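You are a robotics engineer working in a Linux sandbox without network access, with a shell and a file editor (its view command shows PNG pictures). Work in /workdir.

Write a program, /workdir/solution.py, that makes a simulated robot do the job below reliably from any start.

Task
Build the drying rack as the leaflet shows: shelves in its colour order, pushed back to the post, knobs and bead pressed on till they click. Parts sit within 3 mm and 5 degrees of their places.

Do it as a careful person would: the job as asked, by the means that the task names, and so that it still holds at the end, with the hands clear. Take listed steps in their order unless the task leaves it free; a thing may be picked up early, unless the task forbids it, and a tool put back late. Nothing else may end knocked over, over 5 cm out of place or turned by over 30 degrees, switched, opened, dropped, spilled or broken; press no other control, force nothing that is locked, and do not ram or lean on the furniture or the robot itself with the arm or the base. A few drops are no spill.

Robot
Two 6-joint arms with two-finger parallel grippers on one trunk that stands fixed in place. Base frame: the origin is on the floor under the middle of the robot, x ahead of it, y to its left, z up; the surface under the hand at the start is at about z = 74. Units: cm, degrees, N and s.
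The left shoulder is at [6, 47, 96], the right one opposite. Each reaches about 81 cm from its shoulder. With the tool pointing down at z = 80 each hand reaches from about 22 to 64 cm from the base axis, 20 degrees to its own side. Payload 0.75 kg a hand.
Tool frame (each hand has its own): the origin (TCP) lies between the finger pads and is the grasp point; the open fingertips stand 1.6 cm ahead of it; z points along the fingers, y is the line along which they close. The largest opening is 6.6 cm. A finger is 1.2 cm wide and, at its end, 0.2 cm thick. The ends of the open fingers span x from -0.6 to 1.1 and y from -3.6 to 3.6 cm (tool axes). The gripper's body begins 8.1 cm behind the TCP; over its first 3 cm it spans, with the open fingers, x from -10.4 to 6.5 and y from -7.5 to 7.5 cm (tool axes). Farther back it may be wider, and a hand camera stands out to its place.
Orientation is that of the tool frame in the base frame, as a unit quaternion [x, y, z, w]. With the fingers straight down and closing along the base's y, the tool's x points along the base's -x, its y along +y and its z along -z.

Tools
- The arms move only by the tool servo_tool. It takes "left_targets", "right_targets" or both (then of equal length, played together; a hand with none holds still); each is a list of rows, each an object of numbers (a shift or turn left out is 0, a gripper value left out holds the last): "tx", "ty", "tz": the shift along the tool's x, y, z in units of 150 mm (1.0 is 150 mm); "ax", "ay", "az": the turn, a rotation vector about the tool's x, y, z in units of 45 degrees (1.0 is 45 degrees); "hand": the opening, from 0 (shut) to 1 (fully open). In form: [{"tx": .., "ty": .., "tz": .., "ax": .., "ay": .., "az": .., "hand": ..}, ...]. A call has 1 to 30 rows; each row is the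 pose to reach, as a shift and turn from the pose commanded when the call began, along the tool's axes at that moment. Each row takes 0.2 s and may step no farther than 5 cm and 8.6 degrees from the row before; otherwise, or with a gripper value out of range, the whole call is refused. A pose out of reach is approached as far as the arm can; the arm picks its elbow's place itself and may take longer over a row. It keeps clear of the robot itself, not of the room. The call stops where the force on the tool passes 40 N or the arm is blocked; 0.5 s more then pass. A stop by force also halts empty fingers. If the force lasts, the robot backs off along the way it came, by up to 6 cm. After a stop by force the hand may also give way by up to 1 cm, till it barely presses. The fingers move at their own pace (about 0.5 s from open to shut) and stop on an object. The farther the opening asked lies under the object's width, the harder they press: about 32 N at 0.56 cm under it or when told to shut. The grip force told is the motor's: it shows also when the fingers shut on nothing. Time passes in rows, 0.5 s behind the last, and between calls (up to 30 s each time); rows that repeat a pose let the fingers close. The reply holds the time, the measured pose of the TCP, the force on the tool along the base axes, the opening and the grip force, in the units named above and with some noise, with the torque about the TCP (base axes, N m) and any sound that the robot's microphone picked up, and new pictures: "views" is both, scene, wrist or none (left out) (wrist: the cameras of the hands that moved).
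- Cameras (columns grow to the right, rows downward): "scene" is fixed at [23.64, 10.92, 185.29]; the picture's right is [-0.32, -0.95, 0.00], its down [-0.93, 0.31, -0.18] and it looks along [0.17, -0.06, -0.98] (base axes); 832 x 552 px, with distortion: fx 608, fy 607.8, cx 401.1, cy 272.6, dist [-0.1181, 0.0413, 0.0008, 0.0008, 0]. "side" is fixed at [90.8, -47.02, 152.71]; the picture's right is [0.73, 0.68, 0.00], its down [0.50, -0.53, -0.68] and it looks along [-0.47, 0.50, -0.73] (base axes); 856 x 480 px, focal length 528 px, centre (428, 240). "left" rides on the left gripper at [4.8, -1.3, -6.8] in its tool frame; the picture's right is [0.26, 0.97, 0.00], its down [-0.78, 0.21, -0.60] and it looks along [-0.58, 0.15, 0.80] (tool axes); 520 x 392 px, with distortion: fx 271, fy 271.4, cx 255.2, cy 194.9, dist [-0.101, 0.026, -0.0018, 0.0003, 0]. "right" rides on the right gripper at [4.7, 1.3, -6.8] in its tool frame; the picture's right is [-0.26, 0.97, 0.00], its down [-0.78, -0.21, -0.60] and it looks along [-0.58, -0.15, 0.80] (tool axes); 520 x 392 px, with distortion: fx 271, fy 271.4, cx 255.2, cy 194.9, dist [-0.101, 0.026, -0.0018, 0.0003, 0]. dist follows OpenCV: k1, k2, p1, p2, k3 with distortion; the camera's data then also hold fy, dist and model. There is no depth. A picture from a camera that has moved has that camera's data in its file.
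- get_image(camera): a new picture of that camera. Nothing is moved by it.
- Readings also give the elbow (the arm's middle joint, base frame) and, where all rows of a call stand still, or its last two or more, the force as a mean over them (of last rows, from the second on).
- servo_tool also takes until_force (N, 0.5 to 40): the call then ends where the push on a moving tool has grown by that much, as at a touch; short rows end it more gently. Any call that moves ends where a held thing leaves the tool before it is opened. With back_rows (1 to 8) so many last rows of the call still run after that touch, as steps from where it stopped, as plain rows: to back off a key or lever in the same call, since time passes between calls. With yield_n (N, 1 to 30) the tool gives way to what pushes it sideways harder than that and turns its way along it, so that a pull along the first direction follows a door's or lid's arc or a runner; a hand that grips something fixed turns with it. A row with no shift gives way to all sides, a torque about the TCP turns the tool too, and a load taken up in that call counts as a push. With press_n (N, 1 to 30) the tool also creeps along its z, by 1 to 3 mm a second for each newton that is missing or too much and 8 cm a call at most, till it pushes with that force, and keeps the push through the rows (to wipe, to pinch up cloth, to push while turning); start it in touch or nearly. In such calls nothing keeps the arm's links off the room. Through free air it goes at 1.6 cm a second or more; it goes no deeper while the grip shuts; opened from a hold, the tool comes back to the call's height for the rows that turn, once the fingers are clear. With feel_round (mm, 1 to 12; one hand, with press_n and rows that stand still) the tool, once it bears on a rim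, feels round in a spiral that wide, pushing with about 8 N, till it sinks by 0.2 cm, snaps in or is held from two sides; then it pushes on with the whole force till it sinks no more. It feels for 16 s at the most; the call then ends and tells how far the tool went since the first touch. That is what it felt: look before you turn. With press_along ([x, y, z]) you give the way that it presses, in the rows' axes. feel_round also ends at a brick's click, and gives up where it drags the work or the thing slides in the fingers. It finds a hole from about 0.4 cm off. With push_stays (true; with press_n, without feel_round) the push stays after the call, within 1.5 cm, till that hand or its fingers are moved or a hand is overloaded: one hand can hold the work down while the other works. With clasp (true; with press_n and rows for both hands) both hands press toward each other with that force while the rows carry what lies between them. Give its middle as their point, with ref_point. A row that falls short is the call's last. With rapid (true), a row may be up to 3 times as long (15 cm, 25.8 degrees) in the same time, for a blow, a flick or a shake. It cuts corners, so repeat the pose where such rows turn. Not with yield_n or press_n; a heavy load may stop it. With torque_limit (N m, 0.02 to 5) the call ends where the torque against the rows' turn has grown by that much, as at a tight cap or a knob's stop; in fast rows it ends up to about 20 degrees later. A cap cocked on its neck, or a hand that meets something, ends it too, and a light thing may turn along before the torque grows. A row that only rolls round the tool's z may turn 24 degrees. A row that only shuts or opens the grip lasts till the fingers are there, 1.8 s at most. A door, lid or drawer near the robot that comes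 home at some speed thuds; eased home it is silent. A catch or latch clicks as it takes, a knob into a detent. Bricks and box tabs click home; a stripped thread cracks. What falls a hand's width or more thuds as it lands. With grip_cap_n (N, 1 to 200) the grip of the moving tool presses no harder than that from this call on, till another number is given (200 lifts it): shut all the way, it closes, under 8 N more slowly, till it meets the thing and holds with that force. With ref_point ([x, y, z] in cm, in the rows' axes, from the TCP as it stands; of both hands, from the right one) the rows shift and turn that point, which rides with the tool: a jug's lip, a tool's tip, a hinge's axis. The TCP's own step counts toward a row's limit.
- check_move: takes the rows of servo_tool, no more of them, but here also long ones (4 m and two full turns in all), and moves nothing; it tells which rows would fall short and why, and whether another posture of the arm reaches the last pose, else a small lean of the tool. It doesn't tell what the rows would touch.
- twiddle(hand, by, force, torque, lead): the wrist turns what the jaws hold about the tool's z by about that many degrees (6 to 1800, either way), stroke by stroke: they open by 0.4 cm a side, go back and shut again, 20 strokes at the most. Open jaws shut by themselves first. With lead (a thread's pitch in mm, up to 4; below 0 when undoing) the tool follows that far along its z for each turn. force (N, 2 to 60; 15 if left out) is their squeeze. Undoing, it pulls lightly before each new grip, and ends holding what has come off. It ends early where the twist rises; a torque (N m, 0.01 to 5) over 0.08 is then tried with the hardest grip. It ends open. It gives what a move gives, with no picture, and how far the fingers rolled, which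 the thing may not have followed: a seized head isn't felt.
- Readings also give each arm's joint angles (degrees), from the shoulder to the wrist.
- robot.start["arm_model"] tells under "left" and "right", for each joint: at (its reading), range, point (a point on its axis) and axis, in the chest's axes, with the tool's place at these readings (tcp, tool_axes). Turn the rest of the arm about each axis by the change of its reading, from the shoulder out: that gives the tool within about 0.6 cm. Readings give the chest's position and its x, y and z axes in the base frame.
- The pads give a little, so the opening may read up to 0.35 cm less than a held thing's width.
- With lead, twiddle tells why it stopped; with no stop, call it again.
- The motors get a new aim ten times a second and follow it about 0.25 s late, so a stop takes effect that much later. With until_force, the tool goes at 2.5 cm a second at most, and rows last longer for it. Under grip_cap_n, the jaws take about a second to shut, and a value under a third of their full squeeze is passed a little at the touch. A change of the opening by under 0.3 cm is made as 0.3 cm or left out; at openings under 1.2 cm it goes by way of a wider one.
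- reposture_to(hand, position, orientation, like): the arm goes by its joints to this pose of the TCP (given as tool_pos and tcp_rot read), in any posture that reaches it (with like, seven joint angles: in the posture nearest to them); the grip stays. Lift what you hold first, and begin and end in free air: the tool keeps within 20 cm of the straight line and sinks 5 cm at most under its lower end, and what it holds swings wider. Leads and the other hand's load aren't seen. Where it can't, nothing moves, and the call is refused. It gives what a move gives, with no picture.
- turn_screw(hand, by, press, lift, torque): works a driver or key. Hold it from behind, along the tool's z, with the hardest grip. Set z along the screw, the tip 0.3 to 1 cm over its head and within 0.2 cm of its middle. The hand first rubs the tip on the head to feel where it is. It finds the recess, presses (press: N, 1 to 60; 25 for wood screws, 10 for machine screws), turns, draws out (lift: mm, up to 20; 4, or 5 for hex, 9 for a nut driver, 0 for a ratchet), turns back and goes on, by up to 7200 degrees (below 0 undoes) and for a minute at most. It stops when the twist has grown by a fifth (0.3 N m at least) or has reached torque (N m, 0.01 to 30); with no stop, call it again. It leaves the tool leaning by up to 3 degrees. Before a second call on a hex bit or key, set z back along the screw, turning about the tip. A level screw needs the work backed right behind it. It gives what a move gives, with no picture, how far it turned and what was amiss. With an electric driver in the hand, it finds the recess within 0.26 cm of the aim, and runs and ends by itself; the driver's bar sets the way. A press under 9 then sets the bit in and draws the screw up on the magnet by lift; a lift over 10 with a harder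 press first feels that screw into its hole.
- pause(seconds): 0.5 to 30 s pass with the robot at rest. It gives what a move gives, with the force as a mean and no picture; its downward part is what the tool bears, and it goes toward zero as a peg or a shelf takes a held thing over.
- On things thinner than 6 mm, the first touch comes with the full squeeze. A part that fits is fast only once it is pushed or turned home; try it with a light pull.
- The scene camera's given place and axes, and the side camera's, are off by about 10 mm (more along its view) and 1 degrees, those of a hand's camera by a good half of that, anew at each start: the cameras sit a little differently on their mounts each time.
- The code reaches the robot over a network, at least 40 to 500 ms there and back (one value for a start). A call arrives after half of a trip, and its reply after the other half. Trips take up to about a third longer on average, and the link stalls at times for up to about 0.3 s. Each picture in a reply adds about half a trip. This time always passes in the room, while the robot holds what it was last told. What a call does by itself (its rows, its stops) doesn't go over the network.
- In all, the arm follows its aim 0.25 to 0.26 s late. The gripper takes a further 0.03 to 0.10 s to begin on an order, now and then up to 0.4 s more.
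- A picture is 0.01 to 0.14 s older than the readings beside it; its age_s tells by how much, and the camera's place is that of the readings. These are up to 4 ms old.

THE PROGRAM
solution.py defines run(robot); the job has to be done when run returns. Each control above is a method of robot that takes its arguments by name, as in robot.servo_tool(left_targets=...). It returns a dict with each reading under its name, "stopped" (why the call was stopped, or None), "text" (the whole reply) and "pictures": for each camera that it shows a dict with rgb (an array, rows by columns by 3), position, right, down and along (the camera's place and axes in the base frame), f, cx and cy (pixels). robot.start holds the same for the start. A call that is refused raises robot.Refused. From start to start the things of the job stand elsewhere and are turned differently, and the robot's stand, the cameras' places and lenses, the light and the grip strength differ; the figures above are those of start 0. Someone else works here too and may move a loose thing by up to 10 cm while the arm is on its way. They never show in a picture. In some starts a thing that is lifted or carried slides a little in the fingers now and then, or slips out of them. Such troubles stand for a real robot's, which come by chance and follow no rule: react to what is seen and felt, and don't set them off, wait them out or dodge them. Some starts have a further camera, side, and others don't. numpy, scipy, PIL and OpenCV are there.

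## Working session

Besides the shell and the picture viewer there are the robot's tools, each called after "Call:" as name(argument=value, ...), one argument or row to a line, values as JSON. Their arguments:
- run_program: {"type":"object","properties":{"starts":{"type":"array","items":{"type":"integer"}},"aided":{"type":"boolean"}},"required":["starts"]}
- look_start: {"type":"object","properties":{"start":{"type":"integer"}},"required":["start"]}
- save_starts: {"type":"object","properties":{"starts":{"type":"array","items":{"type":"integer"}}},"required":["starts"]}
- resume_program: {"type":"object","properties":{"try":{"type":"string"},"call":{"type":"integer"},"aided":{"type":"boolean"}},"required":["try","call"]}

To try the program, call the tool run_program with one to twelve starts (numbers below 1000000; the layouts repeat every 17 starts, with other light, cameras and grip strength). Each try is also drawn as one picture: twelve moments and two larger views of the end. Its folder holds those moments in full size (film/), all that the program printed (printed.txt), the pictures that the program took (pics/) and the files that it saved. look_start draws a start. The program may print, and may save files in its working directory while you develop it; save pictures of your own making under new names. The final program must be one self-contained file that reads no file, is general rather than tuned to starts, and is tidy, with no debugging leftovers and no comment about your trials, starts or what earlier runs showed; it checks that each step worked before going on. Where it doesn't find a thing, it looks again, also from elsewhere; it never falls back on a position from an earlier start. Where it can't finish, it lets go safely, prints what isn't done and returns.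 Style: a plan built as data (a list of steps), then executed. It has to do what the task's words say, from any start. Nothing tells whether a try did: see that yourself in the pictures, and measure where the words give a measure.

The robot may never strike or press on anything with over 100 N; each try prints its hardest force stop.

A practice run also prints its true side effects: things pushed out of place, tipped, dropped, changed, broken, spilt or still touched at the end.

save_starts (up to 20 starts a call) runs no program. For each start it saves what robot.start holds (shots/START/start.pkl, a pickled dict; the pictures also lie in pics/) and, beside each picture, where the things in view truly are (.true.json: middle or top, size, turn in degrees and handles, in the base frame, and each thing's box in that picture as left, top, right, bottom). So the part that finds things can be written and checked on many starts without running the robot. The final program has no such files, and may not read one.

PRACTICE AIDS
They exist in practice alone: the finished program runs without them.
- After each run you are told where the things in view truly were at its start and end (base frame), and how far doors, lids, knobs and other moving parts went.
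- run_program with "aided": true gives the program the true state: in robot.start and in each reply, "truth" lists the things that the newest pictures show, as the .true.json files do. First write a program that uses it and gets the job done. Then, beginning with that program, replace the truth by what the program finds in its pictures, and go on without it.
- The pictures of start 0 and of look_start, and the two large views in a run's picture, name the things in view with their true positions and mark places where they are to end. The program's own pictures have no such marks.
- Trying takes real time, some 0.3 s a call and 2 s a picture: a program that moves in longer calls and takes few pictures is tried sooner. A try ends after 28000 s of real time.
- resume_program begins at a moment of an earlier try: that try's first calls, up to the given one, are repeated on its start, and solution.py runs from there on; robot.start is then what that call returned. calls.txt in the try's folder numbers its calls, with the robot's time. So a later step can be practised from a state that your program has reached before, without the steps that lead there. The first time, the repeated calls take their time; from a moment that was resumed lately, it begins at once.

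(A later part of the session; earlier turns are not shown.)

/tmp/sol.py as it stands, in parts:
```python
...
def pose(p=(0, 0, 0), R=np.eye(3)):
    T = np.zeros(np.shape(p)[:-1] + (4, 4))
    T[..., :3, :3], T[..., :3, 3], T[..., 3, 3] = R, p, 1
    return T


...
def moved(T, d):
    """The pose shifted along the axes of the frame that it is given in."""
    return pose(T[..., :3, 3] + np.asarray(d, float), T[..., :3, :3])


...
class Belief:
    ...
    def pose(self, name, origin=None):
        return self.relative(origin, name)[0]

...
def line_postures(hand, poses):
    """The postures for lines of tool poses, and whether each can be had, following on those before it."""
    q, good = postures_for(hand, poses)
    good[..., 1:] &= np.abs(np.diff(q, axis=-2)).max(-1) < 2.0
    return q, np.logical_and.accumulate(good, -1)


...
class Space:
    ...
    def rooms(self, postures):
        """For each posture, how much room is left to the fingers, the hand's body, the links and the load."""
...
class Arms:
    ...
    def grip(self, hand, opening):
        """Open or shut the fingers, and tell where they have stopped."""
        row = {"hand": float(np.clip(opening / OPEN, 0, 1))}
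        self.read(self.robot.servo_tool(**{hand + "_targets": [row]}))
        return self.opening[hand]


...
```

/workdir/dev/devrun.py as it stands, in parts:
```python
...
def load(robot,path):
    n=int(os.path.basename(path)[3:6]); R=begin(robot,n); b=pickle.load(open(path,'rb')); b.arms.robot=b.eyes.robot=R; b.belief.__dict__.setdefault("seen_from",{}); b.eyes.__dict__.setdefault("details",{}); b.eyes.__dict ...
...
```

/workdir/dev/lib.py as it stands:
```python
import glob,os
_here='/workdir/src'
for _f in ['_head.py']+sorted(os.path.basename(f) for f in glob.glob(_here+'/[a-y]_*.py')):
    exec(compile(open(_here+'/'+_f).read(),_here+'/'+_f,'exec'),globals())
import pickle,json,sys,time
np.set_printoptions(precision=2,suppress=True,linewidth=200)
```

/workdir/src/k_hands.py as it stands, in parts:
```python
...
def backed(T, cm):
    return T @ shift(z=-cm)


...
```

```bash
cd /workdir && cat src/h_arms.py src/g_space.py src/c_hand.py
```

```text
# ------------------------------------------------------------ moving the arms

STIFFNESS = np.array([130.0, 210.0, 220.0, 80.0, 120.0, 20.0]) * 100
PLAY = np.array([0.11, 1.05, 0.33, 0.12, 0.14, 0.14]) * DEG
JITTER = np.array([0.06, 0.08, 0.12, 0.11, 0.14, 0.14]) * DEG
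LOCK = 1.4 * DEG
FINGERTIP = np.array([0.38, 0, TIP])


class Trouble(Exception):
    """A step did not go as it should; it may be tried again."""


class Lead:
    """How far one arm's command is ahead of its joints.

    Friction holds a joint until the command leads it by its play. Lead and play are learnt from each free move.
    """

    def __init__(self):
        self.now, self.play = np.zeros(6), PLAY.copy()
        self.cov = np.zeros((6, 2, 2))
        self.cov[:, 1, 1] = (0.2 * PLAY) ** 2
        self.forget()

    def forget(self):
        self.now = np.zeros(6)
        self.cov[:, 0, 0], self.cov[:, 0, 1], self.cov[:, 1, 0] = (0.7 * DEG) ** 2, 0, 0

    def commands(self, q, targets, take_up):
        """The commands that take the joints through the targets, and the way each joint goes last."""
        lead, way, commands = np.clip(self.now, -1.4 * self.play, 1.4 * self.play), np.zeros(6), []
        if all(abs(target[1] - q[1]) < 0.012 * DEG for target in targets):
            lead[1] = np.clip(lead[1], -0.3 * DEG, 0.3 * DEG)
        for target in targets:
            moves = np.abs(target - q) > 0.012 * DEG
            way = np.where(moves, np.sign(target - q), way)
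            before, lead = lead, np.where(moves, way * self.play, lead)
            if take_up and abs(lead[1] - before[1]) > 0.8 * DEG:
                commands.append(q + before + 0.85 * (lead - before))
            q = np.where(moves, target, q)
            commands.append(q + lead)
        return commands, way

    def learn(self, way, travel):
        self.cov[:, 0, 0] += (0.02 * DEG) ** 2 + (0.008 * norm(travel)) ** 2
        self.cov[:, 1, 1] += (min(0.1 * norm(travel), 0.12) * PLAY) ** 2
        for j in np.flatnonzero(way):
            row = np.array([1.0, -way[j]])
            error = way[j] * self.play[j] - self.now[j]
            variance = row @ self.cov[j] @ row + JITTER[j] ** 2 * (1 + 20 * norm(travel))
            gain = self.cov[j] @ row / max(variance, error ** 2 / 6)
            change = gain * error
            self.cov[j] -= np.outer(gain, row @ self.cov[j])
            self.now[j] += change[0]
            self.play[j] = np.clip(self.play[j] + change[1], 0.5 * PLAY[j], 1.6 * PLAY[j])


class Arms:
    """Both arms, told where the tool is truly to be."""

    def __init__(self, robot, belief):
        self.robot, self.belief = robot, belief
        self.lead = {hand: Lead() for hand in SIDE}
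        self.opening, self.clicks = {}, 0
        self.read(robot.start)

    def listen(self, reply):
        self.clicks += any(sound in str(reply.get("heard", "")) for sound in ("snap", "click"))

    def read(self, reply):
        self.reply = reply
        self.listen(reply)
        for hand in SIDE:
            self.read_tool(hand, tool_of(reply, hand), joints_of(reply, hand))
            self.opening[hand] = reply[hand + "_grip_width"]
        return reply

    def read_tool(self, hand, T, rough):
        q = inverse(hand, T, rough)
        q = rough if q is None or np.abs(q - rough).max() > 1.5 * DEG else q
        if hand in self.belief.joints:
            self.lead[hand].now -= q - self.belief.joints[hand]
        self.belief.arm_moved(hand, q)

    def tool(self, hand):
        return self.belief.pose(hand)

    def posture(self, hand):
        q = inverse(hand, self.tool(hand), self.belief.joints[hand])
        return self.belief.joints[hand] if q is None else q

    def play(self, targets, openings=None, free=True, hold=1):
        """Take the joints of one or both arms through target readings in one call, then hold for some rows."""
        arguments, rapid, ways = {}, False, {}
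        before = dict(self.belief.joints)
        for hand, path in targets.items():
            lead = self.lead[hand]
            commands, ways[hand] = lead.commands(before[hand], path, len(targets) == 1 and len(path) < 14)
            commands += commands[-1:] * hold
            poses = [forward(hand, q) for q in [before[hand] + lead.now] + commands]
            rapid |= any(cm > 4.9 or angle > 8.4 * DEG for cm, angle in map(gap, poses, poses[1:]))
            steps = [inv(poses[0]) @ T for T in poses[1:]]
            rows = [dict(zip(("tx", "ty", "tz", "ax", "ay", "az"), map(float, np.r_[D[:3, 3] / 15, w / (45 * DEG)])))
                    for D, w in zip(steps, unwrapped_turns(steps))]
            if openings and openings.get(hand) is not None:
                rows[0]["hand"] = float(np.clip(openings[hand] / OPEN, 0, 1))
            arguments[hand + "_targets"] = rows
            lead.now = commands[-1] - before[hand]
        if rapid:
            arguments["rapid"] = True
        try:
            reply = self.read(self.robot.servo_tool(**arguments))
        except self.robot.Refused as refusal:
            for hand in targets:
                self.lead[hand].forget()
            raise Trouble("the move was refused: %s" % refusal) from refusal
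        hindered = reply["stopped"] or next((reply[key] for key in reply if "out of reach" in key), None)
        for hand in targets:
            if hindered:
                self.lead[hand].forget()
            elif free:
                self.lead[hand].learn(ways[hand], np.abs(self.belief.joints[hand] - before[hand]))
        if hindered:
            raise Trouble("the move was hindered: %s" % hindered)
        return reply

    def reading(self, hand, T, near):
        q = self.belief.reading_for(hand, T, near)
        if q is None or (q < JOINT_LOW).any() or (q > JOINT_HIGH).any():
            raise Trouble("out of the %s arm's reach" % hand)
        return q

    def readings(self, hand, poses, point=None, axis=None):
        """The joint readings for tool poses.

        If only a point of the tool has to be exact, or an axis through it, the tool rather leans
        a little than stir the stiff shoulder.
        """
        found = [self.belief.joints[hand]]
        for T in poses:
            found.append(self.reading(hand, T, found[-1]))
        turns = [found[0][1] - q[1] for q in found[1:]]
        if point is not None and np.abs(turns).max() < LOCK:
            weights = np.eye(6)
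            weights[3:, 3:] = 4 * np.eye(3) if axis is None else 8 * np.eye(3) - 7 * np.outer(axis, axis)
            for q, T, back in zip(found[1:], poses, turns):
                J = weights @ lever(T[:3, :3] @ point) @ jacobian(hand, q)
                q += np.insert(np.linalg.lstsq(np.delete(J, 1, 1), -J[:, 1] * back, rcond=None)[0], 1, back)
        return found[1:]

    def follow(self, hand, postures, opening=None, pace=1.0):
        """Go through postures by straight joint moves, easing into and out of each."""
        path = []
        for a, b in zip(postures, postures[1:]):
            poses = forward(hand, np.linspace(a, b, 7))
            cm, angle = 6 * np.max(list(map(gap, poses, poses[1:])), axis=0)
            count = int(max(cm / 5.0, angle / (11 * DEG), np.abs(b - a).max() / (12 * DEG)) / pace) + 2
            t = np.arange(1, count + 1) / count
            path += [a + (b - a) * k for k in t - 0.08 * np.sin(2 * np.pi * t)]
        path = [self.reading(hand, forward(hand, q), q) for q in path]
        self.run(hand, path, opening, hold=2)

    def run(self, hand, path, opening=None, free=True, hold=1):
        """Play target readings, in as many calls as they need."""
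        parts = np.array_split(np.array(path), (len(path) - 1) // 27 + 1)
        for k, part in enumerate(parts):
            last = k == len(parts) - 1
            self.play({hand: list(part)}, {hand: opening}, free and last, hold * last)

    def line(self, hand, goal, step=2.0, opening=None, free=True, point=None):
        """Take the tool straight to a pose, so many cm a row."""
        start = self.tool(hand)
        cm, angle = gap(start, goal)
        count = int(max(cm / step, angle / (6 * DEG))) + 1
        poses = [blend(start, goal, (k + 1) / count) for k in range(count)]
        self.run(hand, self.readings(hand, poses, point), opening, free)

    def miss(self, hand, goal, point):
        """How far a point that rides with the tool is from where it would be at the goal."""
        return apply(goal, point) - apply(self.tool(hand), point)

    def settle(self, hand, goal, point, way, within, tries=3):
        """Correct the tool in free air until a point that rides with it lies on a line along a way."""
        for _ in range(tries):
            miss = self.miss(hand, goal, point)
            if norm(miss - 0.75 * way * (way @ miss)) < within:
                break
            self.line(hand, moved(goal, way * min(0.1, max(0.0, -way @ miss))), point=point)

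    @staticmethod
    def strained(hand, q, point, force):
        """How far the joints' aims have to lead for a point of the tool to press with a force."""
        arm = forward(hand, q)[:3, :3] @ np.asarray(point, float)
        return jacobian(hand, q).T @ np.r_[force, np.cross(arm, force)] / STIFFNESS

    def grip(self, hand, opening):
        """Open or shut the fingers, and tell where they have stopped."""
        row = {"hand": float(np.clip(opening / OPEN, 0, 1))}
        self.read(self.robot.servo_tool(**{hand + "_targets": [row]}))
        return self.opening[hand]


def unwrapped_turns(steps):
    """Rotation vectors of the steps, each as near as may be to the one before."""
    last = np.zeros(3)
    for D in steps:
        w = rotvec(D[:3, :3])
        other = w * (1 - 2 * np.pi / max(norm(w), 1e-9))
        last = w if norm(w - last) <= norm(other - last) else other
        yield last
# ------------------------------------------------------- room for the arms

PLATFORM = 83.6
FURNITURE = Boxes.join([Boxes.of((18, 110, -90, 90, 60, TABLE)),
                        Boxes.of((-40, 18, -75, 75, 60, PLATFORM), margin=1.3),
                        Boxes.of((-22, -8, -6, 6, 83, 190), margin=1.0)])
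POSTURE_LOW = np.array([-120, -70, 22, -168, 10, -171]) * DEG
POSTURE_HIGH = np.array([120, 67, 168, 168, 120, 171]) * DEG
SAFE_GAP = 2.0


def postures_for(hand, poses):
    """Joint angles for tool poses, and whether they keep well within the joints' ranges."""
    q, reached = solve(hand, np.asarray(poses))
    return q, reached & ((q > POSTURE_LOW) & (q < POSTURE_HIGH)).all(-1)


def posture(hand, T):
    q, good = postures_for(hand, T)
    return q if good else None


def line_postures(hand, poses):
    """The postures for lines of tool poses, and whether each can be had, following on those before it."""
    q, good = postures_for(hand, poses)
    good[..., 1:] &= np.abs(np.diff(q, axis=-2)).max(-1) < 2.0
    return q, np.logical_and.accumulate(good, -1)


def strain(q):
    """How awkward postures are: nearly stretched, near a limit or with the wrist nearly straight."""
    slack = np.minimum(q - POSTURE_LOW, POSTURE_HIGH - q) / (np.array([20, 12, 34, 60, 25, 15]) * DEG)
    return np.maximum(1 - slack, 0) ** 2 @ [1, 1, 7, 1, 2, 1.5] + 0.15 * q[..., 3] ** 2


def arm_boxes(hand, q, opening):
    T = forward(hand, q)
    return Boxes.join([finger_boxes(opening).at(T), HAND_BODY.at(T), link_boxes(hand, [q])])


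class Space:
    """What one arm has to keep clear of.

    The fingers may touch the things in touch; load is what rides with the tool, as boxes in its frame.
    """

    def __init__(self, hand, opening, obstacles, touch=(), load=None):
        self.hand, self.fingers, self.load = hand, finger_boxes(opening), load
        self.obstacles = Boxes.join(obstacles)
        self.all = Boxes.join([self.obstacles, *touch])

    def rooms(self, postures):
        """For each posture, how much room is left to the fingers, the hand's body, the links and the load."""
        poses = forward(self.hand, np.array(postures))
        sets = [(self.fingers.at(poses), self.obstacles), (HAND_BODY.at(poses), self.all),
                (link_boxes(self.hand, postures), self.all)]
        if self.load is not None:
            sets.append((self.load.at(poses), self.all))
        return np.array([boxes.room(others).reshape(len(poses), -1).min(1) for boxes, others in sets])

    def room(self, postures):
        return self.rooms(postures).min(0)

    def route(self, start, goal):
        """Postures from start to goal, such that the straight joint moves between them are clear."""
        rng = np.random.default_rng(0)
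        nodes = [start, goal] + [q for end in (start, goal) for q in self.ways_out(end)]
        ends = self.room([start, goal]) - 0.15
        for least, gain, more in ((SAFE_GAP, 0.12, 0), (SAFE_GAP, 0.12, 25), (1.4, 0.05, 25), (0.8, 0, 40)):
            for _ in range(more):
                q = start + (goal - start) * rng.uniform() + rng.normal(size=6) * [0.4, 0.3, 0.3, 0.3, 0.3, 0.5]
                nodes.append(np.clip(q - [0, 0.3, 0, 0, 0, 0], POSTURE_LOW, POSTURE_HIGH))
            free = nodes[:2] + [q for q, room in zip(nodes[2:], self.room(nodes[2:])) if room >= least]

            def clear(i, j):
                size = joint_way(free[i], free[j])
                t = np.linspace(0, 1, int(size / 2.0) + 3)
                need = np.full(len(t), least)
                for node, way in ((i, t), (j, 1 - t)):
                    if node < 2:
                        need = np.minimum(need, ends[node] + gain * size * way)
                return (self.room(free[i] + t[:, None] * (free[j] - free[i])) >= need).all()

            path = shortest_path(joint_way(np.array(free)[:, None], np.array(free)) + 8, clear)
            if path:
                return [free[i] for i in path]
        return None

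    def ways_out(self, q):
        """Postures above, behind and nearer to the shoulder than the given one."""
        T = forward(self.hand, q)
        inward, back = unit((shoulder(self.hand) - T[:3, 3]) * [1, 1, 0]), -T[:3, 2]
        steps = [EZ * 4, EZ * 10, EZ * 18 + inward * 5, back * 3, back * 7, back * 4 + EZ * 3, inward * 8 + EZ * 3,
                 inward * 3 + EZ * 4, inward * 16 + EZ * 12]
        found, good = postures_for(self.hand, moved(T, steps))
        raised = [np.clip(q + np.array([0, -a, a * b, 0, a * (1 - b), 0]) * DEG, POSTURE_LOW, POSTURE_HIGH)
                  for a, b in ((6, 0), (18, 0), (40, 0.4))]
        return list(found[good]) + raised


def joint_way(a, b):
    """About how far the hand goes between two postures."""
    return np.linalg.norm((a - b) * [50, 50, 42, 22, 24, 15], axis=-1)


def shortest_path(lengths, clear=lambda i, j: True):
    """The shortest chain of nodes from the first to the second whose links are clear, tested as needed."""
    lengths, tested = np.array(lengths, float), set()
    while True:
        far, before = dijkstra(lengths, indices=0, return_predecessors=True)
        if not np.isfinite(far[1]):
            return None
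        path = [1]
        while path[0]:
            path.insert(0, before[path[0]])
        for i, j in zip(path, path[1:]):
            if (i, j) not in tested:
                tested.add((i, j))
                if not clear(i, j):
                    lengths[i, j] = lengths[j, i] = np.inf
                    break
        else:
            return path
# ---------------------------------------------------------------- the hand

OPEN = 6.6
TIP = 1.6
CAMERA_MOUNT = {
    "left": pose([4.77, -1.27, -6.85], rot(np.array([-31.0, -23.97, 72.43]) * DEG)),
    "right": pose([4.79, 1.18, -6.88], rot(np.array([-25.55, -33.43, 100.75]) * DEG)),
}


def finger_point(way, back, edge, outer=0):
    """A point of a shut finger, so far back from its tip, on its -x (0) or +x (1) edge."""
    x = (-0.11 - 0.365 * back, 0.87 + 0.198 * back)[edge]
    return x, way * (0.102 * back + outer * (0.2 + 0.336 * back)), TIP - back


def finger_shape(way):
    wedge = Solid([finger_point(way, b, e, o) for b in (0, 8) for e in (0, 1) for o in (0, 1)], True)
    knuckle = Solid([(x, way * y, z) for x, z in ((1.6, -2.7), (2.3, -3.3), (2.65, -4.2), (2.65, -7), (0, -7))
                     for y in (0.6, 3.0)], True)
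    shape = Shape([], lines=[(finger_point(way, 0.15, 0), finger_point(way, 5, 0)),
                             (finger_point(way, 0.15, 1, 1), finger_point(way, 3, 1, 1))]
                  + [(finger_point(way, 0, 0), finger_point(way, 0, 1))] * 2, blank=[wedge, knuckle])
    return shape


FINGERS = {way: finger_shape(way) for way in (-1, 1)}


def finger_screens(mount, opening):
    """The fingers as they stand before a hand's camera."""
    return [(FINGERS[way], inv(mount) @ shift(y=way * opening / 2), 0.12) for way in (-1, 1)]


def finger_boxes(opening):
    spans = []
    for near, far in ((0, 0.4), (0.4, 0.9), (0.9, 1.6), (1.6, 2.6), (2.6, 3.8), (3.8, 5.0), (5.0, 7.0), (7.0, 8.8)):
        low, high = {7.0: (-2.8, 2.8), 8.8: (-2.2, 2.0)}.get(far, [finger_point(1, far, edge)[0] for edge in (0, 1)])
        inner, outer = finger_point(1, near, 0)[1], min(finger_point(1, far, 0, 1)[1], 2.9)
        spans += [(low, high, way * (opening / 2 + inner), way * (opening / 2 + outer), TIP - far, TIP - near)
                  for way in (-1, 1)]
    return Boxes.of(*spans)


HAND_BODY = Boxes.join([
    Boxes.of((-2.1, 1.6, -7.6, 7.6, -9.7, -7.0), (1.6, 6.5, -2.4, 2.4, -9.0, -6.6), (-4.2, 1.6, -2.6, 2.6, -13.3, -8.0),
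             (-7.5, -4.0, -2.2, 2.2, -13.3, -11.2), (-3.8, 3.8, -3.8, 3.8, -22.5, -13.0), margin=0.4),
    Boxes.of((-2.2, 2.2, -2.2, 2.2, -1.2, 1.2), margin=0.4).at(shift(-8.8, 0, -11.2) @ turn(EY, 25 * DEG))])


def link_boxes(hand, postures):
    """The upper arm and the forearm in each of the postures."""
    _, points, directions = chain(hand, np.array(postures))
    along, across = unit(points[:, 2:4] - points[:, 1:3]), directions[:, 1:3]
    axes = np.stack([np.cross(across, along), across, along], -1).reshape(-1, 3, 3)
    halves = np.tile([[4.5, 4.5, 18.5], [3.2, 3.5, 17.5]], (len(postures), 1))
    return Boxes((points[:, 2:4] + points[:, 1:3]).reshape(-1, 3) / 2, axes, halves, np.ones(len(axes)))
```

```bash
cd /workdir && cat src/f_belief.py; cat dev/devrun.py; cat dev/t41.py dev/y2.py dev/x5.py dev/ed.py
```

```text
# ------------------------------------------------------------ what is where


def spread(cm, degrees):
    """Covariance of a pose from its standard deviations, each one number or three."""
    return np.diag(np.r_[np.ones(3) * cm, np.ones(3) * degrees * DEG] ** 2)


def twice(R):
    return np.kron(np.eye(2), R)


def lever(arm):
    """How the nudge of a frame shows at a point that rides with it, so far from its origin."""
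    L = np.eye(6)
    L[:3, 3:] = -skew(arm)
    return L


class Belief:
    """A Kalman filter over the errors of both arms and the poses of cameras and things.

    Each camera and thing is a frame whose pose is kept relative to its parent: the room (None),
    a hand or another thing.
    """

    JOINT_ERRORS = np.array([1.0, 1.3, 1.5, 1.8, 2.0, 1.8, 0.4]) * DEG
    BUILD_ERRORS = np.r_[[0.1] * 3, [0.3 * DEG] * 2, [0.2] * 3]
    DRIFT = np.r_[[0.06] * 3, [0.17 * DEG] * 3]

    def __init__(self):
        self.cov = np.zeros((0, 0))
        self.slots, self.local, self.parent, self.errors, self.joints, self.seen_from = {}, {}, {}, {}, {}, {}
        for hand in SIDE:
            sigma = np.r_[self.JOINT_ERRORS, self.BUILD_ERRORS, self.DRIFT]
            self.errors[hand] = np.zeros(len(sigma))
            self.reserve(hand, np.diag(sigma ** 2))

    def reserve(self, name, cov):
        if name not in self.slots:
            self.slots[name] = slice(len(self.cov), len(self.cov) + len(cov))
            self.cov = np.pad(self.cov, (0, len(cov)))
        slot = self.slots[name]
        self.cov[slot], self.cov[:, slot] = 0, 0
        self.cov[slot, slot] = cov

    def put(self, name, T, cov, parent=None):
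        self.reserve(name, cov)
        self.local[name], self.parent[name] = T, parent
        self.seen_from[name] = {}

    def loosen(self, name, cov):
        """Allow for the thing having moved; cov is along its parent's axes."""
        self.cov[self.slots[name], self.slots[name]] += cov

    def fade(self, slot, kept, cov):
        """Let passing errors, whose covariance in the long run is cov, keep only a share of what they were."""
        self.cov[slot] *= kept
        self.cov[:, slot] *= kept
        self.cov[slot, slot] += cov * (1 - kept * kept)

    def arm_moved(self, hand, q):
        """Take new joint readings; what the model of the errors leaves out fades with the way gone."""
        if hand in self.joints:
            kept = math.exp(-(norm((q - self.joints[hand]) * [1.5, 1.5, 1, 0.6, 0.8, 0.5]) / 0.9))
            stop = self.slots[hand].stop
            self.errors[hand][-6:] *= kept
            self.fade(slice(stop - 6, stop), kept, np.diag(self.DRIFT ** 2))
        self.joints[hand] = q

    def likeness(self, name, camera, cov):
        """The frame in which a camera sees a thing: a little off, by cov, and much alike from one place."""
        key, eye = name + " to the " + camera, self.pose(camera, name)[:3, 3]
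        places = self.seen_from.setdefault(name, {})
        if camera not in places:
            self.put(key, np.eye(4), cov, name)
        kept = math.exp(-4 * norm(eye - places.get(camera, eye)) / norm(eye))
        self.fade(self.slots[key], kept, cov)
        self.local[key], places[camera] = blend(np.eye(4), self.local[key], kept), eye
        return key

    def error_terms(self, hand, q):
        """How the errors turn the joints, and how the rest of them nudge the tool."""
        by_joint = np.c_[np.eye(6), np.eye(6)[2] * (math.sin(q[1] + q[2]) * 2 - 1.5)]
        T, rest = forward(hand, q), np.zeros((6, 14))
        rest[:3, :3], rest[3:, 3:5], rest[:3, 5:8], rest[:, 8:] = T[:3, :3], T[:3, :2], np.eye(3), np.eye(6)
        return by_joint, rest

    def reading_for(self, hand, T, near):
        """The joint readings at which the tool truly is at T, or None if it cannot get there."""
        by_joint, rest = self.error_terms(hand, near)
        errors = self.errors[hand]
        q = inverse(hand, nudge(T, -rest @ errors[7:]), near)
        return None if q is None else q - by_joint @ errors[:7]

    def world(self, name):
        """The pose of a frame in the room, and its change with each number of the filter."""
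        J = np.zeros((6, len(self.cov)))
        if name is None:
            return np.eye(4), J
        if name in SIDE:
            by_joint, rest = self.error_terms(name, self.joints[name])
            q = self.joints[name] + by_joint @ self.errors[name][:7]
            J[:, self.slots[name]] = np.c_[jacobian(name, q) @ by_joint, rest]
            return nudge(forward(name, q), rest @ self.errors[name][7:]), J
        P, J = self.world(self.parent[name])
        T = P @ self.local[name]
        J = lever(T[:3, 3] - P[:3, 3]) @ J
        J[:, self.slots[name]] += twice(P[:3, :3])
        return T, J

    def relative(self, origin, name):
        (A, JA), (B, JB) = self.world(origin), self.world(name)
        return inv(A) @ B, twice(A[:3, :3].T) @ (JB - lever(B[:3, 3] - A[:3, 3]) @ JA)

    def pose(self, name, origin=None):
        return self.relative(origin, name)[0]

    def doubt(self, name, origin=None):
        J = self.relative(origin, name)[1]
        return J @ self.cov @ J.T

    def attach(self, name, parent):
        """From now on the thing rides with another parent."""
        T, J = self.relative(parent, name)
        self.cov[self.slots[name]] = J @ self.cov
        self.cov[:, self.slots[name]] = self.cov @ J.T
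        self.local[name], self.parent[name] = T, parent

    def learn(self, origin, name, information, pull):
        """Take a measurement of a relative pose: pull is its information times its offset from the belief."""
        J = self.relative(origin, name)[1]
        link = J @ self.cov
        gain = link.T @ np.linalg.inv(np.eye(6) + information @ link @ J.T)
        self.cov -= gain @ information @ link
        self.cov = (self.cov + self.cov.T) / 2
        change = gain @ pull
        for key, slot in self.slots.items():
            if key in SIDE:
                self.errors[key] += change[slot]
            else:
                self.local[key] = nudge(self.local[key], change[slot])

    def assume(self, origin, name, T, cov):
        """Take it that the thing lies at T, as nearly as cov tells."""
        information = np.linalg.inv(cov)
        self.learn(origin, name, information, information @ offset(self.pose(name, origin), T))

    def rides(self, name, other):
        """Whether the frame is the other one or rides with it."""
        return name == other or (name in self.parent and self.rides(self.parent[name], other))

    def holder(self, name):
        """The hand that the thing rides with, if any."""
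        return next((hand for hand in SIDE if self.rides(name, hand)), None)
"""Development harness: tracing, truth start, checkpoints."""
import lib
from lib import *
import traceback
class Counted:
    def __init__(s,robot,n=0): s.robot=robot; s.n=n; s.start=robot.start; s.Refused=robot.Refused; s.last=robot.start; s.truth={}
    def __getattr__(s,k):
        f=getattr(s.robot,k)
        def g(**kw):
            r=f(**kw); s.n+=1
            if 'time' in r: s.last=r
            extra={a:b for a,b in r.items() if not a.startswith(('left_','right_','chest','time','text','pictures','truth','stopped','taken','stops so','left joints','right joints'))}
            if extra or r['stopped']: log('   !',k,r['stopped'],extra)
            CALLS.append((s.n,k,kw,{a:b for a,b in r.items() if a not in('pictures','text')}))
            return r
        return g
CALLS=[]; G={}
def log(*a):
    R=G.get('robot'); line=('%4d %6.1f '%(R.n,R.last['time']) if R else '')+' '.join(str(x) for x in a).replace('array','')
    G['file'].write(line+'\n'); G['file'].flush()
U=np.array([1,1,1,57.3,57.3,57.3])
def trace(kind,*a):
    if kind=='see':
        cam,name,view,m,prior,sur=a
        log('  see',cam,name,'sup %.2f n %d far %.0f sur %.0f'%(m.support,len(m.points),norm(m.points.mean(0)),sur),offset(prior,m.pose)*U)
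        if G.get('view') is not view: G['view']=view; G['im']=cv2.resize(view.rgb[...,::-1],None,fx=2,fy=2,interpolation=cv2.INTER_CUBIC)
        for u,v in (view.project(m.points)+0.5)*2-0.5: cv2.circle(G['im'],(int(round(u)),int(round(v))),1,(0,255,0) if m.support>=lib.SURE else (255,0,255),-1)
        os.makedirs('ov',exist_ok=True); cv2.imwrite('ov/%03d_%s.jpg'%(G['robot'].n,cam),G['im'])
    elif kind=='nose':
        b,h=a; seat=b.seats[h.name]; P=b.belief.pose('nose','mouth')@inv(h.put); sh=b.short(h); S=seat.before(sh)
        log('  nose %5.2f'%sh,apply(P,seat.nose)-apply(S,seat.nose),offset(S,P)[3:]/DEG,b.arms.reply[h.hand+'_contact_force'],'lean %.2f'%(b.way(h.name)@(b.belief.pose(seat.parent)-b.belief.pose('base')@b.in_rack(seat.parent))[:3,3]),'sd',np.sqrt(np.diag((lambda L:L@b.belief.doubt('nose','mouth')@L.T)(lever(apply(P,seat.nose)-(P@h.put)[:3,3])))[:3]))
    elif kind=='press':
        b,sunk,N,goals=a
        log('  press',N,'sunk %.2f'%sunk,*[(hand,offset(goals[hand],b.arms.tool(hand))*U,b.arms.reply[hand+'_contact_force']) for hand in goals])
    elif kind=='spot':
        cam,name,sc,T=a; t=G.get('truth',{}).get(name)
        log('  spot',cam,name,sc,'' if T is None else T[:3,3],'' if t is None or T is None else 'err %s %.0f'%(T[:3,3]-t[:3,3],gap(T,t)[1]/DEG))
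    elif kind=='hole':
        view,name,T,ratio=a; u,v=view.project(T[:3,3]).astype(int); im=np.pad(view.rgb,((40,40),(40,40),(0,0)))[v:v+80,u:u+80,::-1]
        log('  hole',name,'%.2f slant %.2f'%(ratio,unit(inv(T)[:3,3])[2])); os.makedirs('ov',exist_ok=True); cv2.imwrite('ov/hole_%03d_%03d.png'%(G['robot'].n,ratio*100),im)
    elif kind=='trouble': log('TROUBLE',a[0])
    elif kind=='seat': log('  seat',a[0],a[1]*U)
    else: log(' ',kind,*a)
lib.trace=trace
def start_truth(layout):
    th={}
    for f in glob.glob(f'/workdir/shots/{layout}/pics/*.true.json'):
        for t in json.load(open(f))['things']: th[t['name'],tuple(t['centre'])]=t
    return list(th.values())
def which_layout(start):
    b=[t for t in start['truth'] if t['name']=='rack base'][0]['centre']
    return min(range(17),key=lambda s:norm(np.array([t for t in start_truth(s) if t['name']=='rack base'][0]['centre'])-b))
def colour_of(layout,t):
    st=pickle.load(open(f'/workdir/shots/{layout}/start.pkl','rb')); best=None
    for cam in('scene','side'):
        p=st['pictures'][cam]; v=View(p)
        for tt in json.load(open(f'/workdir/shots/{layout}/pics/000_{cam}.true.json'))['things']:
            if tt['name']==t['name'] and tt['centre']==t['centre'] and 'box' in tt:
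                x0,y0,x1,y1=tt['box']; px=v.rgb[max(y0,0):y1,max(x0,0):x1].reshape(-1,3).astype(float); r,g,b=px.T; s=px.sum(1)+30
                sc={'blue':((b-r)/s>0.2)&(b>g*1.2)&(g>r),'green':((g-r)/s>0.15)&(g>b*1.2),'yellow':((g-b)/s>0.24)&(r>g),'red':((r-g)/s>0.3)}
                for c,m in sc.items():
                    if (c in('blue','yellow'))==(t['centre'][1]>np.mean([u['centre'][1] for u in start_truth(layout) if u['name']=='side panel'])) and len(m) and (best is None or m.mean()>best[0]): best=(m.mean(),c)
    return best[1] if best else '?'
def true_poses(layout):
    out={}; T=start_truth(layout); pans=sorted([t for t in T if t['name']=='side panel'],key=lambda t:-t['centre'][1])
    for t,nm,sg in zip(pans,('left','right'),(1,-1)):
        yaw=(t['yaw']-(0 if sg>0 else 180))*DEG; P=flat(*t['centre'][:2],74.6+TENON,yaw)@shift(-0.4*sg,0,0); out[nm+' panel']=P
        out[nm+' board']=moved(P@shift(12.5*sg,-10,0),EZ*(74-P[2,3]))
    for t in T:
        n=t['name']; c=np.array(t['centre']); yaw=t.get('yaw',0)*DEG
        if n=='rack base': out['base']=flat(c[0],c[1],76,yaw)
        if n=='stop post': out['post']=flat(c[0],c[1],74.6,0)
        if n=='yoke': out['yoke']=flat(c[0],c[1],76.03,yaw)
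        if n=='handle rod': out['rod']=frame(c,out['left board'][:3,0],EZ)@shift(z=-6.42)
        if n=='end bead': out['bead']=frame(c,out['right board'][:3,0],EZ)
        if n=='slatted shelf': out[colour_of(layout,t)+' shelf']=flat(c[0],c[1],c[2]-0.89,yaw)@shift(0,2.28,0)
        if n=='shelf knob': out[colour_of(layout,t)+' knob']=flat(*c,0)@turn(EX,(t['tilt'] if t['tilt']>60 else 0)*DEG)
    for kind in(' shelf',' knob'):
        if '?'+kind in out: out[[c+kind for c in COLOURS if c+kind not in out][0]]=out.pop('?'+kind)
    return out
def init_from_truth(b,layout):
    for n,T in true_poses(layout).items():
        b.belief.put(n,T,spread((0.15,0.15,0.05),(0.3,0.3,1.0)) if 'shelf' not in n and 'knob' not in n else spread(0.2,(3,3,1)))
def save(b,step):
    R=G['robot']; b.arms.robot=b.eyes.robot=None; rep=b.arms.reply; b.arms.reply=None
    pickle.dump(b,open('ck_%03d_%s.pkl'%(R.n,step.replace(' ','_')),'wb')); b.arms.robot=b.eyes.robot=R; b.arms.reply=rep
def begin(robot,n=0):
    G['file']=open('log.txt','w'); G['robot']=Counted(robot,n); return G['robot']
def load(robot,path):
    n=int(os.path.basename(path)[3:6]); R=begin(robot,n); b=pickle.load(open(path,'rb')); b.arms.robot=b.eyes.robot=R; b.belief.__dict__.setdefault("seen_from",{}); b.eyes.__dict__.setdefault("details",{}); b.eyes.__dict__.setdefault("slack",{}); b.__dict__.setdefault('clicked',set()); b.arms.__dict__.setdefault('clicks',0); b.fixed=[FURNITURE]; b.__dict__.setdefault('clutter',Boxes.of()); b.__dict__.setdefault('decoys',[]); b.__dict__.setdefault('overhead',['scene']); b.arms.read(R.start); return b
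def finish():
    pickle.dump(CALLS,open('calls.pkl','wb'))
SHORT={'look over the table':'survey','read the leaflet':'leaflet','set the base straight':'base','press the bead on':'bead','check the rack':'check','take the hands away':'end'}
for i,c in enumerate(COLOURS): SHORT['slide shelf %d in'%(i+1)]=c+' shelf'; SHORT['press knob %d on'%(i+1)]=c+' knob'
def short(step): return SHORT.get(step.text,step.text.replace('fit the ',''))
def steps(b,plan):
    try:
        for step in plan:
            save(b,short(step)); log('STEP',short(step))
            if b.perform(step): log('GIVE UP'); b.give_up(); print('failed',step.text); break
    except Exception as e:
        log(traceback.format_exc()); print('crashed',step.text,repr(e))
    finish()
def find_ck(start):
    """The newest checkpoint that was saved at the moment this resumed try begins."""
    best=None
    for f in sorted(glob.glob('/workdir/runs/*/ck_*.pkl')):
        d=os.path.dirname(f); n=int(os.path.basename(f)[3:6])
        if not os.path.exists(d+'/log.txt'): continue
        if d not in G: G[d]={int(l[:4]):float(l[5:12]) for l in open(d+'/log.txt') if l[:4].strip().isdigit() and ' STEP ' in l}
        if abs(G[d].get(n,-9)-start['time'])<3.0:
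            b=pickle.load(open(f,'rb'))
            e=sum(norm(b.belief.joints[h]-joints_of(start,h)) for h in SIDE)+abs(G[d][n]-start['time'])*0.001
            if best is None or e<=best[0]+1e-9: best=e,f
    return best[1]
def resume(robot):
    f=find_ck(robot.start); b=load(robot,f); log('from',f); b.__class__=Worker
    for k,v in dict(site=None,unexamined=set(),lost=set(),failed=[],engaged=None,latest=None).items(): b.__dict__.setdefault(k,v)
    b.seats=dict(SEATS)
    for i,c in enumerate(COLOURS): b.seats[c+' shelf']=shelf_seat(i); b.seats[c+' knob']=knob_seat(c)
    for c in COLOURS:
        n=c+' shelf'
        if b.belief.parent.get(n,1) is None: T=b.belief.pose(n); b.belief.loosen(n,spread((0,0,0.5),0)); b.belief.assume(None,n,flat(*T[:2,3],b.ground(T[:3,3]),yaw_of(T)),spread((50,50,0.08),(1,1,500)))
    for n in b.seats:
        if b.placed(n) and n.split()[-1] in LOOSE: b.eyes.slack[n]=LOOSE[n.split()[-1]]
    return b,os.path.basename(f)[7:-4].replace('_',' ')
def guess_layout(start):
    p=np.array(start['pictures']['scene']['position'])
    for f in glob.glob('/workdir/shots/*/start.pkl'):
        if norm(np.array(pickle.load(open(f,'rb'))['pictures']['scene']['position'])-p)<0.05: return int(f.split('/')[-2])%17
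from devrun import *
b=pickle.load(open(sys.argv[1],'rb')); name=sys.argv[2]
G['file']=sys.stdout
T=b.belief.pose(name); print(T[:3,3],rotvec(T[:3,:3])/DEG,'base',b.belief.pose('base')[:3,3],rotvec(b.belief.pose('base')[:3,:3])/DEG)
path=[b.seated(name,d) for d in b.seats[name].shorts()]
f=lambda o:{k:round(v[0],1) for k,v in o.items()}
print('take',f(b.options(name,lifted(T)))); print('put',f(b.options(name,path)))
for S in b.spots(name): print(S[:3,3],round(yaw_of(S)/DEG),f(b.options(name,lifted(S))).__len__())
print(b.clutter.centres[:,:2].round().tolist())
for n in b.things(): print(n,b.belief.pose(n)[:3,3],end='; ')
print('\nlevel',f(b.options(name,lifted(flat(*T[:3,3],yaw_of(T))))))
from devrun import *
def run(robot):
    b,step=resume(robot); steps(b,PLAN[[short(s) for s in PLAN].index(step):])
from devrun import *
def run(robot):
    R=begin(robot); steps(Worker(R),PLAN)
def sub(p,*pairs):
    p='/workdir/src/'+p; s=open(p).read()
    for a,b in pairs:
        assert a in s,(p,a); s=s.replace(a,b)
    open(p,'w').write(s)
def between(p,a,b,new):
    p='/workdir/src/'+p; s=open(p).read(); i=s.index(a); j=s.index(b,i) if b else len(s)
    open(p,'w').write(s[:i]+new+s[j:])
```

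```bash
cd /workdir && python dev/t41.py runs/034_start73/ck_408_green_shelf.pkl "green shelf" 2>&1 | tail -40
```

```text
[ 40.54 -50.54  74.6 ] [   0.8    -0.54 -175.89] base [45.41 -8.95 76.18] [  -0.05   -0.13 -114.68]
take {}
put {('left', 6): np.float64(5.8), ('left', 8): np.float64(1.5), ('left', 10): np.float64(0.2), ('left', 12): np.float64(0.1), ('left', 13): np.float64(1.3), ('left', 14): np.float64(0.2), ('left', 15): np.float64(0.2), ('left', 16): np.float64(0.3), ('left', 17): np.float64(0.3), ('left', 28): np.float64(2.8), ('left', 30): np.float64(0.8), ('left', 32): np.float64(0.2), ('left', 33): np.float64(0.3), ('left', 34): np.float64(0.4), ('left', 35): np.float64(0.4), ('right', 6): np.float64(1.9), ('right', 8): np.float64(0.5), ('right', 10): np.float64(0.1), ('right', 12): np.float64(0.1), ('right', 13): np.float64(1.3), ('right', 14): np.float64(0.2), ('right', 15): np.float64(0.2), ('right', 16): np.float64(0.3), ('right', 17): np.float64(0.3), ('right', 28): np.float64(2.1), ('right', 30): np.float64(0.7), ('right', 32): np.float64(0.2), ('right', 33): np.float64(0.4), ('right', 34): np.float64(0.4), ('right', 35): np.float64(0.4)}
[40.   18.29 74.6 ] 0 16
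[30.   -1.71 74.  ] 0 9
[36.38 15.62 74.6 ] 45 13
[37.72 16.   74.6 ] 90 31
[27.71 -2.   74.  ] 90 0
[35.72 12.   74.6 ] 90 30
[38.38 14.38 74.6 ] 135 36
[28.38 -5.62 74.  ] 135 0
[40.   13.71 74.6 ] 180 36
[36.   13.71 74.6 ] 180 36
[37.62 14.38 74.6 ] -135 14
[ 37.62 -45.62  74.6 ] -135 26
[39.62 14.38 74.6 ] -135 14
[40.28 12.   74.6 ] -90 26
[40.28 16.   74.6 ] -90 26
[ 40.28 -44.    74.6 ] -90 0
[37.62 15.62 74.6 ] -45 43
[39.62 15.62 74.6 ] -45 46
[[52.0, -70.0], [52.0, 50.0], [56.0, -70.0], [56.0, -66.0], [56.0, 50.0], [56.0, 54.0], [56.0, 58.0], [56.0, 62.0], [60.0, -70.0], [60.0, -66.0], [60.0, -62.0], [60.0, 54.0], [60.0, 58.0], [60.0, 62.0], [64.0, -70.0], [64.0, -66.0], [64.0, -62.0], [64.0, 54.0], [64.0, 58.0], [64.0, 62.0], [68.0, -70.0], [68.0, -66.0], [68.0, -62.0], [68.0, 50.0], [68.0, 54.0], [68.0, 62.0], [68.0, 66.0], [68.0, 70.0], [68.0, 74.0], [72.0, -74.0], [72.0, -70.0], [72.0, -66.0], [72.0, -62.0], [72.0, 62.0], [72.0, 66.0], [72.0, 70.0], [76.0, -70.0], [76.0, -66.0], [80.0, 62.0]]
base [45.41 -8.95 76.18]; left panel [47.25 -3.15 76.03]; right panel [ 42.24 -14.16  76.11]; post [ 50.61 -11.38  74.19]; yoke [44.74 -8.62 91.57]; rod [47.53 -2.63 94.28]; bead [ 41.21 -16.41  94.42]; left board [44.27 20.61 73.98]; right board [ 44.63 -37.15  74.03]; leaflet [ 70.54 -12.72  74.04]; blue shelf [44.8  -8.68 77.4 ]; green shelf [ 40.54 -50.54  74.6 ]; yellow shelf [40.06 31.89 74.6 ]; red shelf [ 39.78 -29.54  74.6 ]; blue knob [36.76 -5.12 79.25]; green knob [ 55.44 -22.82  75.45]; yellow knob [67.46 24.18 74.95]; red knob [ 53.43 -54.02  74.78]; 
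level {}
```

```bash
cd /workdir && cat > dev/t42.py <<'EOF'
from devrun import *
b=pickle.load(open(sys.argv[1],'rb')); name=sys.argv[2]; hand=sys.argv[3]
G['file']=sys.stdout
T=b.belief.pose(name); kind=KINDS[name]
opening = min(OPEN, max(grip.width for grip in kind.grips) + SPARE)
space=b.space(hand,opening,without=[name],alone=True)
for i,g in enumerate(kind.grips):
    tools=np.array([backed(T@g.tool,HOVER*0.8),T@g.tool,moved(T@g.tool,EZ*LIFT)])
    q,good=line_postures(hand,tools)
    print(i,good,(q[1]/DEG).round(), space.rooms(q).round(2).min(1) if good.all() else '')
EOF
python dev/t42.py runs/034_start73/ck_408_green_shelf.pkl "green shelf" right
```

```text
0 [ True  True  True] [  -0.   24.  123.   27.   37. -117.] [-0.13  3.    3.  ]
1 [ True  True  True] [ -2.  25. 123.  27.  37.  62.] [-0.15  3.    3.  ]
2 [ True  True  True] [   5.   23.  123.   14.   34. -101.] [-0.12  3.    3.  ]
3 [ True  True  True] [  3.  24. 123.  14.  34.  78.] [-0.13  3.    3.  ]
4 [ True  True  True] [ 10.  23. 123.  -1.  33. -84.] [-0.11  3.    3.  ]
5 [ True  True  True] [  8.  23. 123.  -1.  33.  95.] [-0.11  3.    3.  ]
6 [ True  True  True] [ 12.  24. 122.  -8.  34. -75.] [-0.09  3.    3.  ]
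7 [ True  True  True] [ 11.  24. 122.  -8.  34. 103.] [-0.09  3.    3.  ]
8 [ True  True  True] [ 15.  24. 122. -14.  36. -68.] [-0.1  3.   3. ]
9 [ True  True  True] [ 13.  24. 122. -14.  36. 111.] [-0.09  3.    3.  ]
10 [ True  True  True] [ 17.  25. 121. -20.  38. -61.] [-0.11  3.    3.  ]
11 [ True  True  True] [ 16.  25. 121. -20.  38. 118.] [-0.1  3.   3. ]
12 [ True  True  True] [ 19.  26. 120. -25.  40. -55.] [-0.12  3.    3.  ]
13 [ True  True  True] [ 18.  25. 121. -25.  40. 124.] [-0.1  3.   3. ]
14 [ True  True  True] [ 24.  29. 118. -33.  46. -45.] [-0.14  3.    3.  ]
15 [ True  True  True] [ 23.  28. 119. -33.  46. 134.] [-0.11  3.    3.  ]
16 [ True  True  True] [ 27.  32. 116. -38.  53. -37.] [-0.16  2.49  3.  ]
17 [ True  True  True] [ 26.  31. 116. -39.  53. 142.] [-0.13  2.74  3.  ]
18 [ True  True  True] [  -3.   24.  123.   26.   37. -118.] [-0.17  3.    3.  ]
19 [ True  True  True] [ -4.  25. 122.  26.  37.  61.] [-0.19  3.    3.  ]
20 [ True  True  True] [   2.   23.  123.   14.   34. -103.] [-0.16  3.    3.  ]
21 [ True  True  True] [  1.  24. 123.  14.  34.  76.] [-0.17  3.    3.  ]
22 [ True  True  True] [  7.  23. 123.  -1.  33. -86.] [-0.15  3.    3.  ]
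23 [ True  True  True] [  6.  23. 123.  -1.  33.  93.] [-0.15  3.    3.  ]
24 [ True  True  True] [ 10.  24. 123.  -8.  34. -78.] [-0.12  3.    3.  ]
25 [ True  True  True] [  9.  23. 123.  -8.  34. 101.] [-0.12  3.    3.  ]
26 [ True  True  True] [ 12.  24. 122. -15.  35. -70.] [-0.13  3.    3.  ]
27 [ True  True  True] [ 11.  24. 122. -15.  35. 109.] [-0.13  3.    3.  ]
28 [ True  True  True] [ 15.  25. 122. -20.  37. -62.] [-0.14  3.    3.  ]
29 [ True  True  True] [ 14.  24. 122. -21.  37. 117.] [-0.13  3.    3.  ]
30 [ True  True  True] [ 17.  26. 121. -26.  40. -56.] [-0.16  3.    3.  ]
31 [ True  True  True] [ 16.  25. 121. -26.  39. 123.] [-0.14  3.    3.  ]
32 [ True  True  True] [ 22.  28. 119. -34.  45. -46.] [-0.18  3.    3.  ]
33 [ True  True  True] [ 21.  27. 120. -34.  45. 134.] [-0.15  3.    3.  ]
34 [ True  True  True] [ 26.  31. 117. -40.  52. -38.] [-0.19  2.5   3.  ]
35 [ True  True  True] [ 25.  31. 117. -40.  52. 141.] [-0.16  2.75  3.  ]
```

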